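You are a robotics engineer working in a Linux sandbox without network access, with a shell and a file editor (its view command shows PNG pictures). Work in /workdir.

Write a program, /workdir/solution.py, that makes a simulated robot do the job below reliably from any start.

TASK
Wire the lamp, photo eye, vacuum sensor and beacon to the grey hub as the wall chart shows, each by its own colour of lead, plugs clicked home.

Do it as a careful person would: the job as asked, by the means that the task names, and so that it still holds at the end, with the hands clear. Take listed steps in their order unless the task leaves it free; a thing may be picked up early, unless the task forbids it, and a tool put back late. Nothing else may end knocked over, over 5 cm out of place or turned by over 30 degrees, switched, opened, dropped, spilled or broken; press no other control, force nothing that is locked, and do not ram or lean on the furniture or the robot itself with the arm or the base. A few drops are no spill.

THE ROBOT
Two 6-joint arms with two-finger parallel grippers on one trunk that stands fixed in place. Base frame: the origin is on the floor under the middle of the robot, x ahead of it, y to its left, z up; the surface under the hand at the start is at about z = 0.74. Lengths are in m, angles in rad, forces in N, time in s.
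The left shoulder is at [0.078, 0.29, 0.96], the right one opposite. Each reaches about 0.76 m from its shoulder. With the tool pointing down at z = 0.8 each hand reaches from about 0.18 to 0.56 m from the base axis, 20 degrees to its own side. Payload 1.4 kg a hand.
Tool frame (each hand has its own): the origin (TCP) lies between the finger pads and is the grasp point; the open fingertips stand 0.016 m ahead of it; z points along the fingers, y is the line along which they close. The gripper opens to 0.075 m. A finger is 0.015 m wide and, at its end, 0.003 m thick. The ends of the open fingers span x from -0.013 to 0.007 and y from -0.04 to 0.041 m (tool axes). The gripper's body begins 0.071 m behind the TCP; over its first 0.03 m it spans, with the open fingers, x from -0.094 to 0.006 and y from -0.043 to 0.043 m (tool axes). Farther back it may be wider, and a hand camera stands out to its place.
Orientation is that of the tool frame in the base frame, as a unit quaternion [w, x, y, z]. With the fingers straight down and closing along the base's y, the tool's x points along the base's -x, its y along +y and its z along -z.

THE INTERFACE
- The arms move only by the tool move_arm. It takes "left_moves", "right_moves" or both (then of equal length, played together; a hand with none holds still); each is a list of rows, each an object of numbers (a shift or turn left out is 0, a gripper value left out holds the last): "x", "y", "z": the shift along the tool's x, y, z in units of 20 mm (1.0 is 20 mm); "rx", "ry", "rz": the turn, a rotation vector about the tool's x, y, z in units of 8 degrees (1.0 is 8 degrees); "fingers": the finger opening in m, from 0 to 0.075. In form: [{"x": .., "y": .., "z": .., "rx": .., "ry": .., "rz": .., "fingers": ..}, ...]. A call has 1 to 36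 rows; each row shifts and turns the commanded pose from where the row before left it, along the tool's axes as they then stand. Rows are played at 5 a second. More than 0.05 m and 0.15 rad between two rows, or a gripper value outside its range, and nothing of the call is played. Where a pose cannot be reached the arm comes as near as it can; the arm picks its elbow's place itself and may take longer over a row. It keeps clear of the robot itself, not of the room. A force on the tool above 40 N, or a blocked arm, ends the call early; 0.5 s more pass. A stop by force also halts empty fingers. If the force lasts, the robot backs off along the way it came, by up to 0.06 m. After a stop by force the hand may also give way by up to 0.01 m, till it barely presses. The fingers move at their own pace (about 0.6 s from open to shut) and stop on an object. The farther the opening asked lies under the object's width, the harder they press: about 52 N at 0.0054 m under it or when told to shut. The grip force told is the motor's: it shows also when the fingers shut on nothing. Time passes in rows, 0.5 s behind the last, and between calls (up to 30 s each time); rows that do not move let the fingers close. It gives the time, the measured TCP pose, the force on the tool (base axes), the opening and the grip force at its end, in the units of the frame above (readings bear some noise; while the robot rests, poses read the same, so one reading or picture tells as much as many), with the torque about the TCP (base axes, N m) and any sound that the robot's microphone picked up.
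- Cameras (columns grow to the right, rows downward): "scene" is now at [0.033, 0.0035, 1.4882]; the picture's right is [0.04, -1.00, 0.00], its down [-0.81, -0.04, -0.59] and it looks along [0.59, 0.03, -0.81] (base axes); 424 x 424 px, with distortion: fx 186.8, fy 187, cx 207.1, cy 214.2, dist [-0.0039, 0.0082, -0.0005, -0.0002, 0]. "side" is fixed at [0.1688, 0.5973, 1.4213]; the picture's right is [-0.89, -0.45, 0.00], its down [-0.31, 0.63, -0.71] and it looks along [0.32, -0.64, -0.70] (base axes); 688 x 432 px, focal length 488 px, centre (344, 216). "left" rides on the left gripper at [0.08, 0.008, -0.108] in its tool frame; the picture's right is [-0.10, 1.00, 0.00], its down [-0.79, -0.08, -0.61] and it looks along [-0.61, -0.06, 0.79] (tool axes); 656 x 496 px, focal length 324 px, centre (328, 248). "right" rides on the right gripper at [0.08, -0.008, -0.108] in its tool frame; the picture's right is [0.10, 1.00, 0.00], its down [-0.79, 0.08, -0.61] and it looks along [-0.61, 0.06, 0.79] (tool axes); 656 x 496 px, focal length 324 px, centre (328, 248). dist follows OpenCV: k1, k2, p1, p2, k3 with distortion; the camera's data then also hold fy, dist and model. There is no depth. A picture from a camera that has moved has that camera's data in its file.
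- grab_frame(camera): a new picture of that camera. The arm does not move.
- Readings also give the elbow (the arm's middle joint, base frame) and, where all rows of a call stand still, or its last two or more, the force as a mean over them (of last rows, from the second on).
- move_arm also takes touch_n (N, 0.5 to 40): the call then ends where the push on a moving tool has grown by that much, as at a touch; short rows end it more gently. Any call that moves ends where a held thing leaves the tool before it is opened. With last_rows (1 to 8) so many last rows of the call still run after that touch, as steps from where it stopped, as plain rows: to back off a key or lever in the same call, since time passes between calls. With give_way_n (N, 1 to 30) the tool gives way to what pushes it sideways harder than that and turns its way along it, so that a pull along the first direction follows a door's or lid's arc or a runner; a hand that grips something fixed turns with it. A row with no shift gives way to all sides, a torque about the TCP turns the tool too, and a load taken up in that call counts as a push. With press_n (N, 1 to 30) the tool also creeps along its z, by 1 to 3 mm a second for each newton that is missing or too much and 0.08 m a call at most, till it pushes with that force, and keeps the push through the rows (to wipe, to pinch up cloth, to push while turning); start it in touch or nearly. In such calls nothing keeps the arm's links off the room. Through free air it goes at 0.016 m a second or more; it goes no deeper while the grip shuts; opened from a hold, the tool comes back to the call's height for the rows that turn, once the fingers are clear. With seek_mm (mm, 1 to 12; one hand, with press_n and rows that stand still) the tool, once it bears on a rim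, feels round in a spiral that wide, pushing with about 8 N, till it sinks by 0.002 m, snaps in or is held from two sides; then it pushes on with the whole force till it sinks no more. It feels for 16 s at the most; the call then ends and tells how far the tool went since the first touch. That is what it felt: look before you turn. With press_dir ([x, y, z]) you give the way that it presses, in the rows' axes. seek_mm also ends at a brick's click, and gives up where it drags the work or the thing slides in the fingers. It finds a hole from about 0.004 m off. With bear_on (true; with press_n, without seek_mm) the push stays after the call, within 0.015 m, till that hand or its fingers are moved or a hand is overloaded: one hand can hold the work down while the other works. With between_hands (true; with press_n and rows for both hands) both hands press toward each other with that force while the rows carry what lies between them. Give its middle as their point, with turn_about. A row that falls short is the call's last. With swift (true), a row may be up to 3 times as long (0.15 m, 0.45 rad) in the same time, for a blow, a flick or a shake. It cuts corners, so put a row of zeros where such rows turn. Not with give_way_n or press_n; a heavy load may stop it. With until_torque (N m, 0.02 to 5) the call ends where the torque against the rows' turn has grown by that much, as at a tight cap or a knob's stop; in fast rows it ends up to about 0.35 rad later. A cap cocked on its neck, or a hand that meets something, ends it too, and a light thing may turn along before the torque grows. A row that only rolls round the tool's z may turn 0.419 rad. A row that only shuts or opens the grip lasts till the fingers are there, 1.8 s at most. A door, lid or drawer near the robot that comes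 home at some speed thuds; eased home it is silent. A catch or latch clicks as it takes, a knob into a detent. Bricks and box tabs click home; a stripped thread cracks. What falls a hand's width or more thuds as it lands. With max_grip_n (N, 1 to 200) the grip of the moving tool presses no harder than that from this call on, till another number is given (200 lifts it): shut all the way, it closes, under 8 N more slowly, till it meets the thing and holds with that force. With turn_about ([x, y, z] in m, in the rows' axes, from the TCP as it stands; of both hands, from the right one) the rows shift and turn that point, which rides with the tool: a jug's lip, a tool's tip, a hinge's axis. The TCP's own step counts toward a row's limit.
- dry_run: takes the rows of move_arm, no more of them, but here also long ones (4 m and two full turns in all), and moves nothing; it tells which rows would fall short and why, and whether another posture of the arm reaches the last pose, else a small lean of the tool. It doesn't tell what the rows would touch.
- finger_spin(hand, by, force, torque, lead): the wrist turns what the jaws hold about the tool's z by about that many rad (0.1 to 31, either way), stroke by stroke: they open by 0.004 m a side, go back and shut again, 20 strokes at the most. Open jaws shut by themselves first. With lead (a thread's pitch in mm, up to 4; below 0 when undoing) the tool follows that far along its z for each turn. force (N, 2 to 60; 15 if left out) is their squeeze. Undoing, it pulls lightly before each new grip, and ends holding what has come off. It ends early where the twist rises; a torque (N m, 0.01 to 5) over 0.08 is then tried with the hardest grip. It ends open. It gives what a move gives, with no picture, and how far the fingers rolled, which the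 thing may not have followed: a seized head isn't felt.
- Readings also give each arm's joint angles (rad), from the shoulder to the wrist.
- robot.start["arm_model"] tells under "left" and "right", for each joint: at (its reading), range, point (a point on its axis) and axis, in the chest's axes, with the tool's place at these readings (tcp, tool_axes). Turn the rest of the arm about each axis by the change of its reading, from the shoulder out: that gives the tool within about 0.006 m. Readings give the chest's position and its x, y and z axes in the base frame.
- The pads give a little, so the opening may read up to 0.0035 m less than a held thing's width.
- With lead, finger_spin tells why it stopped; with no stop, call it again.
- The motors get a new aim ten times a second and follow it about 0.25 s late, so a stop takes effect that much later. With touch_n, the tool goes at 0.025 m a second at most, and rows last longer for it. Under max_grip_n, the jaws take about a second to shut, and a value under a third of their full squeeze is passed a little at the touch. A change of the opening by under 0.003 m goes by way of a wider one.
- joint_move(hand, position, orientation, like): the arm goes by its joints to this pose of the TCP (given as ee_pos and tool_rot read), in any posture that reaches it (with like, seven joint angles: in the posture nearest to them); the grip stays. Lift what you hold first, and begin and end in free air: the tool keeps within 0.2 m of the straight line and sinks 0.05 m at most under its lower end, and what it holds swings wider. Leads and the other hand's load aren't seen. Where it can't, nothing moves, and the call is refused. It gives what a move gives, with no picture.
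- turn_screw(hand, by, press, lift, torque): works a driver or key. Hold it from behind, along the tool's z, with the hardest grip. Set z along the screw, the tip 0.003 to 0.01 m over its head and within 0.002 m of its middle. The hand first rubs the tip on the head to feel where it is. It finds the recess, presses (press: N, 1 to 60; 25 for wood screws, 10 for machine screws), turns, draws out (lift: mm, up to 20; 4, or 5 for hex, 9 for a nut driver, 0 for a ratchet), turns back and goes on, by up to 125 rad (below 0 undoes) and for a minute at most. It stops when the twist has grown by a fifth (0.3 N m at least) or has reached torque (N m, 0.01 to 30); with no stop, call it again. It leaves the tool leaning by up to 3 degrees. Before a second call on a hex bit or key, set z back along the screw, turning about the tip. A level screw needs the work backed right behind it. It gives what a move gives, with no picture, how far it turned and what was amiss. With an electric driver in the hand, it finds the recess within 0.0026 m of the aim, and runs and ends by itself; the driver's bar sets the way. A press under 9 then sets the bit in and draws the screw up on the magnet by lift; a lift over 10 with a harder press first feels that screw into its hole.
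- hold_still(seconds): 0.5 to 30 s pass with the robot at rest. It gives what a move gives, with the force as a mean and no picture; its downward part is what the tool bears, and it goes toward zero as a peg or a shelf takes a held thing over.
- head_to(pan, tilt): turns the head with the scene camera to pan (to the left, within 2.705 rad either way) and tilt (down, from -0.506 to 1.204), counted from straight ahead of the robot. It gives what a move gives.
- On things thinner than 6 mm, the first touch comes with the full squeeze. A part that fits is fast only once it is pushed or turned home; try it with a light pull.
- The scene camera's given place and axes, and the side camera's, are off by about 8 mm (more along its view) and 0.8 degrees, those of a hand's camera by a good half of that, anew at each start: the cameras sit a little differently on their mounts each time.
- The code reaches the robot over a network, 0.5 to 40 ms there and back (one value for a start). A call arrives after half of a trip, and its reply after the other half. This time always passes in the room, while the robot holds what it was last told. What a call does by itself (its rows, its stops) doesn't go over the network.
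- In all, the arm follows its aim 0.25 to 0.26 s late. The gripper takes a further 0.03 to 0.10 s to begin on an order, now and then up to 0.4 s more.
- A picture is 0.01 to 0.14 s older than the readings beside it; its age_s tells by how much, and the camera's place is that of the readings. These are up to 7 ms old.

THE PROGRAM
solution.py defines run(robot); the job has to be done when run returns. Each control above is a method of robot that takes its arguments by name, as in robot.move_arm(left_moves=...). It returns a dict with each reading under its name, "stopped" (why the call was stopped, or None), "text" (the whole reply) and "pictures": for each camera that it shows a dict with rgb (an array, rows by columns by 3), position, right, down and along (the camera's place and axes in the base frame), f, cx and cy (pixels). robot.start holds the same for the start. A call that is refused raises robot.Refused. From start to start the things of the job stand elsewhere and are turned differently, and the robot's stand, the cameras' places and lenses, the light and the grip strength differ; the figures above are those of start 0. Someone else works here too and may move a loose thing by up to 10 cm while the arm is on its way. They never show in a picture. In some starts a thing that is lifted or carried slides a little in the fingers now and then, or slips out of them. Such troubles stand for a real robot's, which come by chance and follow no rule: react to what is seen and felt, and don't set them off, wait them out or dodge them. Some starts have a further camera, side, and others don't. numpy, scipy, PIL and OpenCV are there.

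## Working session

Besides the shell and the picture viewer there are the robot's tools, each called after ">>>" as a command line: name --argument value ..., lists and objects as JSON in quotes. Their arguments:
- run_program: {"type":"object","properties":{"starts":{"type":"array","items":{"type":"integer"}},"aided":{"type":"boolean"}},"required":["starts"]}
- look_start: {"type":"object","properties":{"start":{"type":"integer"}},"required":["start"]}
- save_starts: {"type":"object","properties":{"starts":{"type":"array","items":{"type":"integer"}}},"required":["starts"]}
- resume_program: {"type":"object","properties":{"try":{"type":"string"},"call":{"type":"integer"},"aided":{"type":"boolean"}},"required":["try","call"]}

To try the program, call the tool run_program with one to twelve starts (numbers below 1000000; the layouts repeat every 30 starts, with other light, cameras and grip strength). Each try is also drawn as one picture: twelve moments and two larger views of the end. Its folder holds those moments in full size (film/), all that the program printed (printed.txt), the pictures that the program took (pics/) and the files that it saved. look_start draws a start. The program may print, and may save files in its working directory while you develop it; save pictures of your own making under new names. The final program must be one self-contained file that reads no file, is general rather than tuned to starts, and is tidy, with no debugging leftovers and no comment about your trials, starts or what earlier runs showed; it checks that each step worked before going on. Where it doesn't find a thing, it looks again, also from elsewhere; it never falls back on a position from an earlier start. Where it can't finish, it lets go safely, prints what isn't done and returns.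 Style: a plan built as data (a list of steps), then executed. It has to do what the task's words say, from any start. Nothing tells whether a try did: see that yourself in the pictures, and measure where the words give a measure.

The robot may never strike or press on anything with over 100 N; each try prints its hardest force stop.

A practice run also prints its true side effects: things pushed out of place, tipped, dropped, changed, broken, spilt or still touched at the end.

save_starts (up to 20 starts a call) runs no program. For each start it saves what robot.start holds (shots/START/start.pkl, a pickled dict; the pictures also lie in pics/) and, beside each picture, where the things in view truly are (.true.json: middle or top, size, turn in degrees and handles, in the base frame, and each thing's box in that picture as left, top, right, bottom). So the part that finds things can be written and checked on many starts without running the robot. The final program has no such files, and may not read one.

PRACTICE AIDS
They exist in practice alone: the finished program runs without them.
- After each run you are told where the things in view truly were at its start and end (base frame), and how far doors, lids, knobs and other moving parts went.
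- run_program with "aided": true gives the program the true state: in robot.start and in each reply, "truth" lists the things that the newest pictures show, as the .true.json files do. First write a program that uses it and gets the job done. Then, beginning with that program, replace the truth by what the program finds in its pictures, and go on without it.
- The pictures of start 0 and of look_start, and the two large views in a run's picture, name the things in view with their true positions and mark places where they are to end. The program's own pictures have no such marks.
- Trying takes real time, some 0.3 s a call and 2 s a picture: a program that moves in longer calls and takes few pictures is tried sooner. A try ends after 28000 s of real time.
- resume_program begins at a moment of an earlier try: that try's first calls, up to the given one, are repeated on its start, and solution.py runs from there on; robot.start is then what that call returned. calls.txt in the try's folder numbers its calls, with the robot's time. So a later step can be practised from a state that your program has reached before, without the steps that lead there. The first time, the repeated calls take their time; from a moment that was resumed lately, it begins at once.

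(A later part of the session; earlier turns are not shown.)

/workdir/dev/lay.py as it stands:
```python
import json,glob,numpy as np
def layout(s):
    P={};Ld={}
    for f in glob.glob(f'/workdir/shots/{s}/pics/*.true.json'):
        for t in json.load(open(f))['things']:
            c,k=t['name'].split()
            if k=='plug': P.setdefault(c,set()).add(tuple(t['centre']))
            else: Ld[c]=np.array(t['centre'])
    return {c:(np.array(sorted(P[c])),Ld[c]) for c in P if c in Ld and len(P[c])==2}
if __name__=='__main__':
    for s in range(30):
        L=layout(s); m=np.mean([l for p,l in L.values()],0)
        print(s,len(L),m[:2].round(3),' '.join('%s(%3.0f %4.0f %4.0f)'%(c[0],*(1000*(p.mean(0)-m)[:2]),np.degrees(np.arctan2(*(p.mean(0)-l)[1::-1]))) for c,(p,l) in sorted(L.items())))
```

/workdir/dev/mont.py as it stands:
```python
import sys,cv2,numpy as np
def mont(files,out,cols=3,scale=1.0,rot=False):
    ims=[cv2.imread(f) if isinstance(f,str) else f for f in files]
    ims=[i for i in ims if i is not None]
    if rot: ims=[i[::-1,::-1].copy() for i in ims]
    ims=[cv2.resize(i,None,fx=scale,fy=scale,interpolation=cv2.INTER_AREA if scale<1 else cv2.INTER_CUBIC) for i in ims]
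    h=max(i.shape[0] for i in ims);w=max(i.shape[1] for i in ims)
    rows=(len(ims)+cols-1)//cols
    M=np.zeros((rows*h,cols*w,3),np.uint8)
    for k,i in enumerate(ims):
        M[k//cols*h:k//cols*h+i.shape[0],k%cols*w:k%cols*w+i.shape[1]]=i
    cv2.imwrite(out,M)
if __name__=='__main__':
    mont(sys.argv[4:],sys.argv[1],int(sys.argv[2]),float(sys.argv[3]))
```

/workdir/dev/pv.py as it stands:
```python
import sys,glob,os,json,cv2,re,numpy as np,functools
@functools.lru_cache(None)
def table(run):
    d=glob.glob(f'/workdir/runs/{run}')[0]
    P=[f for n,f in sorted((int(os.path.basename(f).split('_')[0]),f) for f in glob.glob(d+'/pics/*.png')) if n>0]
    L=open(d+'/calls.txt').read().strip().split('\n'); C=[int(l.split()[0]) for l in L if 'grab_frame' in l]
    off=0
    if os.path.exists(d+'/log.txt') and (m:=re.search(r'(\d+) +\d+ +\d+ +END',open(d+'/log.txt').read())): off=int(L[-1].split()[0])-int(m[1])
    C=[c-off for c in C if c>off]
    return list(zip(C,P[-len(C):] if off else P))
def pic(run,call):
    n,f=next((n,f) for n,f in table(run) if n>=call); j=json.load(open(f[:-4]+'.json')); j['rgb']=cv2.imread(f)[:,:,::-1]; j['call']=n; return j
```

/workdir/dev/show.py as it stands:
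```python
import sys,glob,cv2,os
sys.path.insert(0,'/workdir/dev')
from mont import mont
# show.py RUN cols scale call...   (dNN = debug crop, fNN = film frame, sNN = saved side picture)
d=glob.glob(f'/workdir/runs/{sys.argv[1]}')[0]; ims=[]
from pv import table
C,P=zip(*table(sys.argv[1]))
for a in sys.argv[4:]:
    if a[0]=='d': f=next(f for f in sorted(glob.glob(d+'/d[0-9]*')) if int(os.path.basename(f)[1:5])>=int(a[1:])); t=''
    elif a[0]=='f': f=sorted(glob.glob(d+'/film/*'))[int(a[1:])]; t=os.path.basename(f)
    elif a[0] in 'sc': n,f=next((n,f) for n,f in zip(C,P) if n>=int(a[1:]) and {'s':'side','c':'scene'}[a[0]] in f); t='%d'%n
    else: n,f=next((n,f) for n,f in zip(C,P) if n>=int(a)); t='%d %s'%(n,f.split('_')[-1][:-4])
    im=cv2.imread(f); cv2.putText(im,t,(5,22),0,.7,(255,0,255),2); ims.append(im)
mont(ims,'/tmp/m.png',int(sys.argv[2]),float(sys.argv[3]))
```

```bash
cd /workdir/dev; python3 show.py 045_start227 3 0.6 227 296 505 548 700 748
```

```text
(no output)
```

View /tmp/m.png

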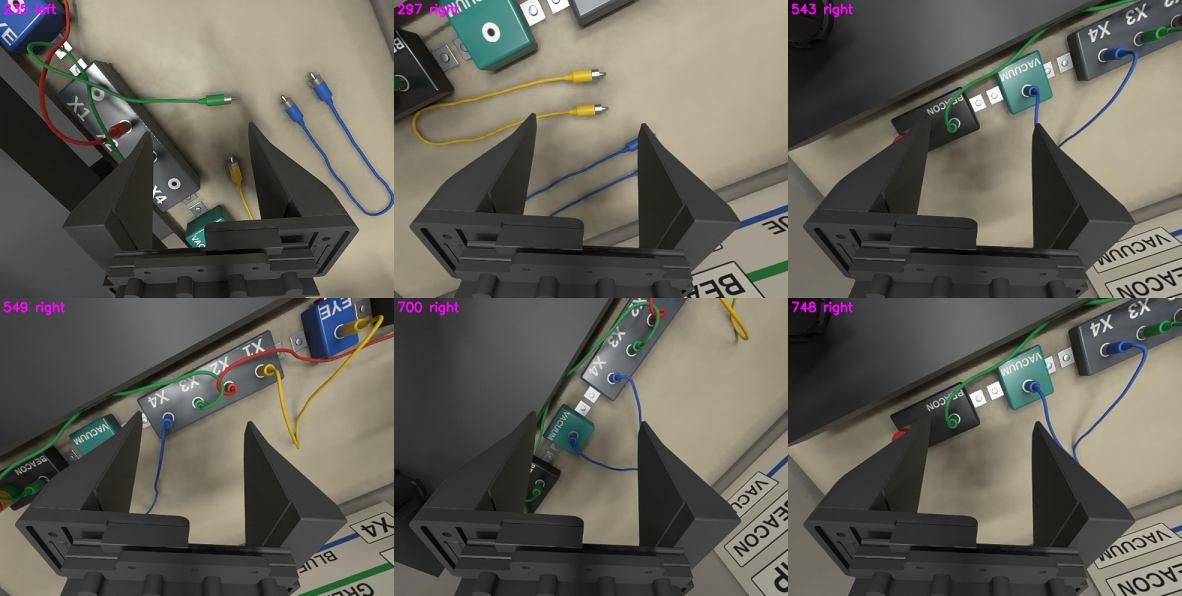

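```bash
cd /workdir/dev; cat rod.py; cat twin.py; nproc
```

```text
import os
os.environ['OPENBLAS_NUM_THREADS']='1'
import numpy as np
from sol import *
def skew(v):
    S=np.zeros(v.shape+(3,)); S[...,0,1]=-v[...,2];S[...,0,2]=v[...,1];S[...,1,2]=-v[...,0]; return S-np.swapaxes(S,-1,-2)
class Rod:
    """link 0 = plug A (from pin to boot), links 1..N cable, link N+1 = plug B (boot to pin); local z along the chain; weight 1 per metre"""
    def __init__(s,centre,axis,side,f=0.010,k=0.008,straight=False,pw=0.25,L=0.41,y=9,tw=1,mu=.6,N=20,stub=0,hp=3):
        s.y,s.tw,s.mu=y,tw,mu
        LL=(L-2*stub)/N; PL=.048+stub; s.N=N; s.stub=stub
        s.SUB=np.maximum(1-abs(np.r_[np.array([.01,.025,.04])/PL,np.arange(1,N+1.01,1/4),N+2-np.array([.04,.025,.01])/PL][:,None]-np.arange(N+3)),0); s.rad=np.r_[[.0069]*3,[.002]*(4*N+1),[.0069]*3]
        s.f,s.k=f,k*.0205/LL; s.len=np.r_[PL,[LL]*N,PL]; s.w=np.r_[pw,[LL]*N,pw]
        z=-axis; R=np.stack([UP,np.cross(z,UP),z],1); bend=np.zeros(N+1); bend=np.clip(hp/2*.0205/LL+.5-abs(np.arange(N+1)-N/2),0,1); bend*=side*np.pi/bend.sum()
        s.rest=turn(np.outer(bend*(not straight),[1,0,0])); s.R=turn(np.outer(np.r_[0,np.cumsum(bend)],UP))@R; s.p0=centre+PIN_END*axis
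        s.fix={}; s.d=np.zeros(3*N+9); s.mask=np.tri(N+3,N+2,-1)
    @property
    def P(s): return s.p0+np.r_[[[0,0,0]],np.cumsum(s.R[:,:,2]*s.len[:,None],0)]
    def plug(s,e):
        """centre and frame (z toward the pin)"""
        P=s.P
        return (P[0]+PIN_END*s.R[0,:,2],s.R[0]*[1,-1,-1]) if e==0 else (P[-1]-PIN_END*s.R[-1,:,2],s.R[-1])
    def step(s,sdf):
        P=s.P; N=s.N; SUB=s.SUB; n=3*N+9
        J=np.zeros((N+3,3,n)); J[:,:,:3]=np.eye(3)
        J[:,:,3:]=(-skew((P[:,None]-P[None,:-1])*s.mask[...,None])).transpose(0,2,1,3).reshape(N+3,3,-1)
        wn=np.r_[s.w,0]/2+np.r_[0,s.w]/2; sh=s.w[0]*(.5-.026/s.len[0]); wn[[0,-1]]+=sh; wn[[1,-2]]+=s.stub-sh; g=wn@J[:,2]; H=np.diag(np.r_[[1.]*3,[.003]*3,[s.k+0.004]*(n-6)])
        Jf=J.reshape(-1,n); H+=(Jf.T*np.repeat(wn,3))@Jf*60
        th=rotvec(s.R[1:]@np.swapaxes(s.R[:-1]@s.rest,1,2))
        if norm(th).max()>s.y:
            th*=np.minimum(1,s.y/(norm(th)+1e-9))[:,None]; s.rest=np.swapaxes(s.R[:-1],1,2)@turn(-th)@s.R[1:]
        t=unit(s.R[1:,:,2]+s.R[:-1,:,2]); g[6:]+=s.k*(th+(s.tw-1)*t*dot(t,th)[:,None]).ravel()
        H[6:,6:]+=np.einsum('ab,ai,aj->aibj',np.eye(N+1),t,t).reshape(n-6,n-6)*s.k*(s.tw-1)
        for e,(c,R) in s.fix.items():
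            c0,R0=s.plug(e); Jr=np.zeros((3,n)); Jr[:,3:6 if e==0 else n]=np.tile(np.eye(3),1 if e==0 else N+2); Jp=J[-e]
            H+=1e5*Jp.T@Jp+100*Jr.T@Jr; g+=1e5*Jp.T@(P[-e]-c-PIN_END*R[:,2])+100*Jr.T@rotvec(R0@R.T)
        D=sdf((SUB@P)[:,None]+np.r_[np.zeros((1,3)),1e-5*np.eye(3)]); nn=unit(D[:,1:]-D[:,:1]); D=D[:,0]-s.rad
        for e in s.fix: D[slice(0,4) if e==0 else slice(-4,None)]=1
        c=np.flatnonzero(D<0.012); D=np.maximum(D[c],-0.002); Jc=np.tensordot(SUB[c],J,1); wn=SUB@wn/4; Jn=np.einsum('ci,cin->cn',nn[c],Jc); Jt=(Jc-nn[c,:,None]*Jn[:,None]).reshape(-1,n)
        d=s.d; I=np.arange(6,n); act=D<2e-4; Fn=wn[c]*act
        for it in range(9):
            eps=1e-2 if it==0 else 3e-3*0.6**it
            A=H+(Jn.T*act*1000)@Jn+(Jt.T*np.repeat(s.mu*Fn/np.maximum(norm((Jt@d).reshape(-1,3)),eps*.1),3))@Jt
            A[I,I]+=s.f/np.repeat(np.maximum(norm(d[6:].reshape(-1,3)),eps),3)
            d=-np.linalg.solve(A,g+Jn.T@(act*1000*D)); pen=-(D+Jn@d); Fn=.5*Fn+.5*np.clip(1000*pen*act,0,1); act=pen>0
        d*=min(1,0.25/abs(d[3:]).max()); s.d=d; s.p0=s.p0+d[:3]
        s.R=turn(np.cumsum(d[3:].reshape(-1,3),0))@s.R
def world(b,tool=None):
    def sdf(x):
        g=[box_distance(x,[b.hub[0]-EDGE_BEFORE,-1,.6],[1,1,TABLE]),b.housing_distance(x),box_distance(x,[-.3,-.445,.79],[.158,.445,.85]),b.tower_distance(x),b.hub[0]+WALL_BEHIND-x[...,0]]
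        if tool is not None:
            l=(x-tool[0])@tool[1]; g.append(box_distance(l,[-.084,-.033,-.2],[-.004,.033,-.081])-.01)
            X,Y,Z=l[...,0],abs(l[...,1])-.0069,l[...,2]-.016
            h=np.stack([-Y,Y-.004+.25*Z,X-.007,Z,-.75*(X+.0055)+.66*Z,-.09-Z])+.002
            g.append(np.sqrt((np.maximum(h,0)**2).sum(0))+np.minimum(h.max(0),0)-.002)
        return np.minimum.reduce(g)
    return sdf
def carry(rod,e,b,poses):
    """poses: list of tool poses, interpolated"""
    c,R=rod.plug(e); p0,R0=poses[0]; lc,lR=R0.T@(c-p0),R0.T@R
    for (pa,Ra),(pb,Rb) in zip(poses,poses[1:]):
        v=rotvec(Rb@Ra.T)
        for t in np.linspace(0,1,int(max(norm(pb-pa)/.004,norm(v)/.05))+2)[1:]:
            p,R=pa+t*(pb-pa),turn(t*v)@Ra; rod.fix[e]=(p+R@lc,R@lR); rod.step(world(b,(p,R)))
"""kinematic twin: the real Wiring logic, ideal arms and eyes, one modelled lead"""
from rod import *
import sol,sys,io,contextlib,time
from lay import layout
from types import SimpleNamespace as NS
ENS=[dict(f=.0032,k=.026,pw=.22,mu=.4,tw=2.1,stub=.02,N=16,hp=3.4),dict(f=.0022,k=.022,pw=.18,mu=.75,tw=.8,stub=.01,N=16,hp=3.2),
     dict(f=.006,k=.028,pw=.08,mu=.5,tw=2.9,stub=.01,N=16,hp=3.3),dict(f=.0012,k=.023,pw=.1,mu=.78,tw=.9,stub=.02,N=16,hp=3.3)]
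CH={'red':('X2','lamp'),'yellow':('X1','eye'),'green':('X3','beacon'),'blue':('X4','vacuum')}
class Fake:
    Refused=ValueError
    def __init__(s,lay,col,par):
        L=layout(lay); m=np.mean([l for p,l in L.values()],0); s.hub=np.maximum(m[:2]-[.16,.015],[.206+.002*(lay%10),-1]); s.col=col
        P,l=L[col]; ax=unit((P.mean(0)-l)*[1,1,0]); s.side=np.sign(np.cross(-ax,P[1]-P[0])[2]); s.rod=Rod(P[0],ax,s.side,**par)
        s.T={h:(np.array([.28,-.35*SIDE[h],.98]),FINGERS_DOWN) for h in SIDE}; s.w={h:OPEN for h in SIDE}; s.hold={}; s.seated={}; s.n=0; s.S=0; s.log=[]; s.snaps=[]; s.start=s.reply()
    def reply(s):
        r=dict(text='',stopped=None,time=s.n)
        for h,(p,R) in s.T.items(): r.update({h+'_ee_pos':p,h+'_tool_rot':np.roll(Rotation.from_matrix(R).as_quat(),1),h+'_width':s.w[h],h+'_force':[0,0,0]})
        return r
    def plug(s,e): c,R=s.rod.plug(e); return Plug(s.col,c,R[:,2])
    def nearest(s,p): return min((0,1),key=lambda e:norm(s.plug(e).centre-p))
    def move_arm(s,**k):
        (key,rows),=k.items(); h=key[:-6]; s.n+=1
        if s.n>500: raise RuntimeError('too long')
        for r in rows:
            p,R=s.T[h]
            if 'fingers' in r:
                s.w[h]=r['fingers']
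                if r['fingers']<.005:
                    e=s.nearest(p+R@PAD)
                    if not s.hold: a=s.plug(e).axis; s.ac=np.cross(UP,a); s.y0=s.yaw=np.degrees(np.arctan2(a[1],a[0]))+180
                    if norm(s.plug(e).centre-p-R@PAD)<.024: s.hold[h]=e; s.w[h]=.013; s.rod.fix[e]=s.rod.plug(e); s.snap('grip '+h[0])
                elif h in s.hold:
                    e=s.hold.pop(h)
                    if e not in s.hold.values() and e not in s.seated:
                        s.rod.fix.pop(e)
                        for _ in range(15): s.rod.step(world(s.b))
            s.T[h]=p+R@[r[c]*.02 for c in 'xyz'],R@turn(np.array([r['r'+c] for c in 'xyz'])*ROW_TURN)
            if h in s.hold and s.hold[h] not in s.seated:
                carry(s.rod,s.hold[h],s.b,[(p,R),s.T[h]]); s.ac=s.T[h][1]@R.T@s.ac; s.yaw+=(np.degrees(np.arctan2(s.ac[1],s.ac[0]))+270-s.yaw)%360-180
            elif h in s.hold:
                e=s.hold[h]; c,Q=s.rod.fix[e]; v=rotvec(s.T[h][1]@R.T)*UP; s.S+=np.degrees(v[2])*np.sign(ROW[s.b.partner(s.seated[e])][0]-ROW[s.seated[e]][0]); s.tw+=np.degrees(v[2])
                for t in (.5,1): s.rod.fix[e]=(c,turn(t*v)@Q); s.rod.step(world(s.b,(p,turn(t*v)@R)))
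            elif not s.hold and s.seated and min(norm(s.plug(e).centre-p) for e in s.seated)<.08 and s.w[h]<.04:
                for t in np.linspace(0,1,7)[1:]: s.rod.step(world(s.b,(p+t*(s.T[h][0]-p),R)))
        return s.reply()
    def snap(s,tag): s.snaps.append((tag,s.rod.P,[s.T[h] for h in s.hold]))
F=[None]
def look(a,learn=False): return NS(tool=a.pose)
def note(b,v):
    f=F[0]; b.lying=[f.plug(e) for e in (0,1) if e not in f.seated and e not in f.hold.values()]
    b.lying=[p for p in b.lying if p.centre[2]<.755]
    if not f.seated and f.first is not None: return [b.lying[f.first]]
    return b.lying
def push_home(j,arm,ring):
    f=F[0]; e=f.hold[arm.hand]; j.bench.heard.update(['snap']); name=min(ROW,key=lambda n:norm(j.bench.sockets[n]-ring)); f.seated[e]=name; sg=np.sign(ROW[j.bench.partner(name)][0]-ROW[name][0])
    n=-f.side*f.rod.R[-e][:,1]; R=arm.pose[1]
    f.S+=sg*f.yaw; f.log.append('%d%s>%-6s a%3.0f %3.0f>%4.0f c%3.0f'%(e,arm.hand[0],name,np.degrees(held_angle(arm.held)),f.y0,f.yaw,np.degrees(np.arctan2(R[1,0],R[0,0]))%360)); f.snap('seat'); return True
def drag(j,c): raise RuntimeError('drag')
Arm.look=look; Arm.check_held=lambda a,v:setattr(a,'held',F[0].plug(F[0].hold[a.hand]).seen_from(*a.pose)); Bench.note=note; Bench.plug_places=lambda *a:[]
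Arm.anchor=lambda s:0; Arm.sighting_count=lambda s:10; Wiring.push_home=push_home; Wiring.drag=drag; Wiring.search=lambda j,c:note(j.bench,0)
Arm.settle=lambda a,p,R,*x,**k:a.slide(p,R); Arm.look_at=lambda a,*x:look(a)
sol.track_plug=lambda v,e,*a:(F[0].plug(F[0].nearest(e.centre)),1); sol.find_ring=lambda v,g,s:g
_tr=Arm.travel
def travel(a,*x,**k):
    _tr(a,*x,**k)
    if a.held: F[0].snap('go')
Arm.travel=travel
_tw=Wiring.twist
def tw(a,x): F[0].tw=0; _tw(a,x); F[0].log[-1]+=' T%+.0f/%.0f'%(F[0].tw,np.degrees(x))
Wiring.twist=staticmethod(tw)
class Stop(Exception): pass
_seat=Wiring.seat
def seat(j,*a):
    if F[0].seated and F[0].stop: F[0].stop=False; raise Stop
    return _seat(j,*a)
Wiring.seat=seat
import pickle
CACHE=[None]
def sim(lay,col,par,first=None,plugged=()):
    out=io.StringIO(); fn='/tmp/tw_%s_%d_%s_%d.pkl'%(CACHE[0],lay,col,par)
    if CACHE[0] and os.path.exists(fn): f,j=pickle.load(open(fn,'rb')); F[0]=f; b=j.bench; f.snaps=f.snaps[-1:]
    else:
        f=F[0]=Fake(lay,col,ENS[par]); f.first=first; f.stop=bool(CACHE[0]); j=Wiring(f); f.b=b=j.bench; c=b.calibration; c.state[:36]=0; c.sightings=[1]; b.chart=CH
        S=c.state[36:].reshape(-1,3); S[:,:2]+=f.hub-b.hub[:2]; b.plugged={n:k for k in plugged for n in CH[k]}
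        for _ in range(5): f.rod.step(world(b))
        note(b,0)
    with contextlib.redirect_stdout(out):
        try:
            try: j.connect(col,*CH[col])
            except Stop: pickle.dump((f,j),open(fn,'wb')); j.connect(col,*CH[col])
        except RuntimeError as e: print(e)
    for _ in range(60): f.rod.step(world(b))
    f.snap('end'); P=f.rod.SUB@f.rod.P; gap=box_distance(P,[-.3,-.445,.785],[.158,.445,.85]).min(); Q=f.rod.P
    return NS(S=f.S,lay=lay,col=col,par=par,hub=b.hub,gap=gap,done=len(f.seated)==2,apex=Q[len(Q)//2]-b.hub,near=P[:,0].min()-b.hub[0],snaps=f.snaps,
        text='%2d %-6s p%d x %.3f %s S%4.0f| apex %3.0f z %3.0f near %3.0f gap %3.0f n%d %s'%(lay,col,par,b.hub[0],' | '.join(f.log),f.S,100*(Q[len(Q)//2,0]-b.hub[0]),100*(Q[len(Q)//2,2]-b.hub[2]),100*(P[:,0].min()-b.hub[0]),1000*gap,f.n,out.getvalue().replace('setback: ','').replace('\n',';')[:90]))
X0=dict(sol.SPLAYS); LAY=(1,11,17,29,7,3,26,4,21,6,12,5)
def trial(cols,quiet=2,rep=1,cache=None,**k):
    CACHE[0]=cache
    sol.SPLAYS.update(X0); sol.SPLAYS.update(k)
    return many([(l,c,(i+j)%4) for c in cols for j in range(rep) for i,l in enumerate(LAY)],quiet)
SHORT,LONG=('yellow','blue'),('red','green')
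def _s(a): return sim(*a)
def many(A,quiet=False):
    from multiprocessing import Pool
    with Pool(2) as p: R=p.map(_s,A,1)
    for r in R:
        if not quiet or quiet==1 and (not r.done or r.near<-.03): print(r.text)
    print(*[k+'='+str(v) for k,v in sol.SPLAYS.items() if v!=X0[k]],*['%s %d undone %d side %d touch %d apex %.0f;'%(c,len(X),sum(not r.done for r in X),sum(r.done and r.near<-.03 for r in X),sum(r.done and r.gap<.005 for r in X),100*np.mean([r.apex[0] for r in X if r.done])) for c in CH if (X:=[r for r in R if r.col==c])],flush=True)
    return R
def plot(R,cols=None):
    rows=[]
    for r in R:
        ims=[]; yc=r.hub[1]+(.1 if r.col in('red','yellow') else -.08)
        u=lambda p:np.int32(np.round(np.stack([130-(p[...,1]-yc)*400,150-(p[...,0]-r.hub[0])*400],-1)))
        for tag,P,T in r.snaps:
            im=np.full((200,260,3),255,np.uint8); im[u(PLATFORM_EDGE)[1]:]=200; im[0]=im[:,0]=0
            for y,_ in ROW.values(): cv2.circle(im,tuple(u(r.hub+[0,y,0]).tolist()),3,(150,150,150),1)
            U=u(P)
            for i in np.argsort(P[1:,2]+P[:-1,2]): z=np.clip((P[i,2]-.74)/.15,0,1); cv2.line(im,tuple(U[i].tolist()),tuple(U[i+1].tolist()),(int(255*(1-z)),0,int(255*z)),4 if i in(0,len(P)-2) else 2)
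            for p,Q in T: cv2.polylines(im,[u(np.array([p,p-.1*Q[:,2],p-.1*Q[:,2]+.06*Q[:,0]]))],False,(0,160,0),1)
            cv2.putText(im,tag,(3,14),0,.5,(0,0,0)); ims.append(im)
        rows.append(ims)
    n=cols or max(map(len,rows)); L=[]
    for ims in rows:
        ims=ims+[ims[0]*0]*(-len(ims)%n); L+=[np.hstack(ims[i:i+n]) for i in range(0,len(ims),n)]
    cv2.imwrite('/tmp/m.png',np.vstack(L))
if __name__=='__main__': exec(sys.argv[1])
2
```

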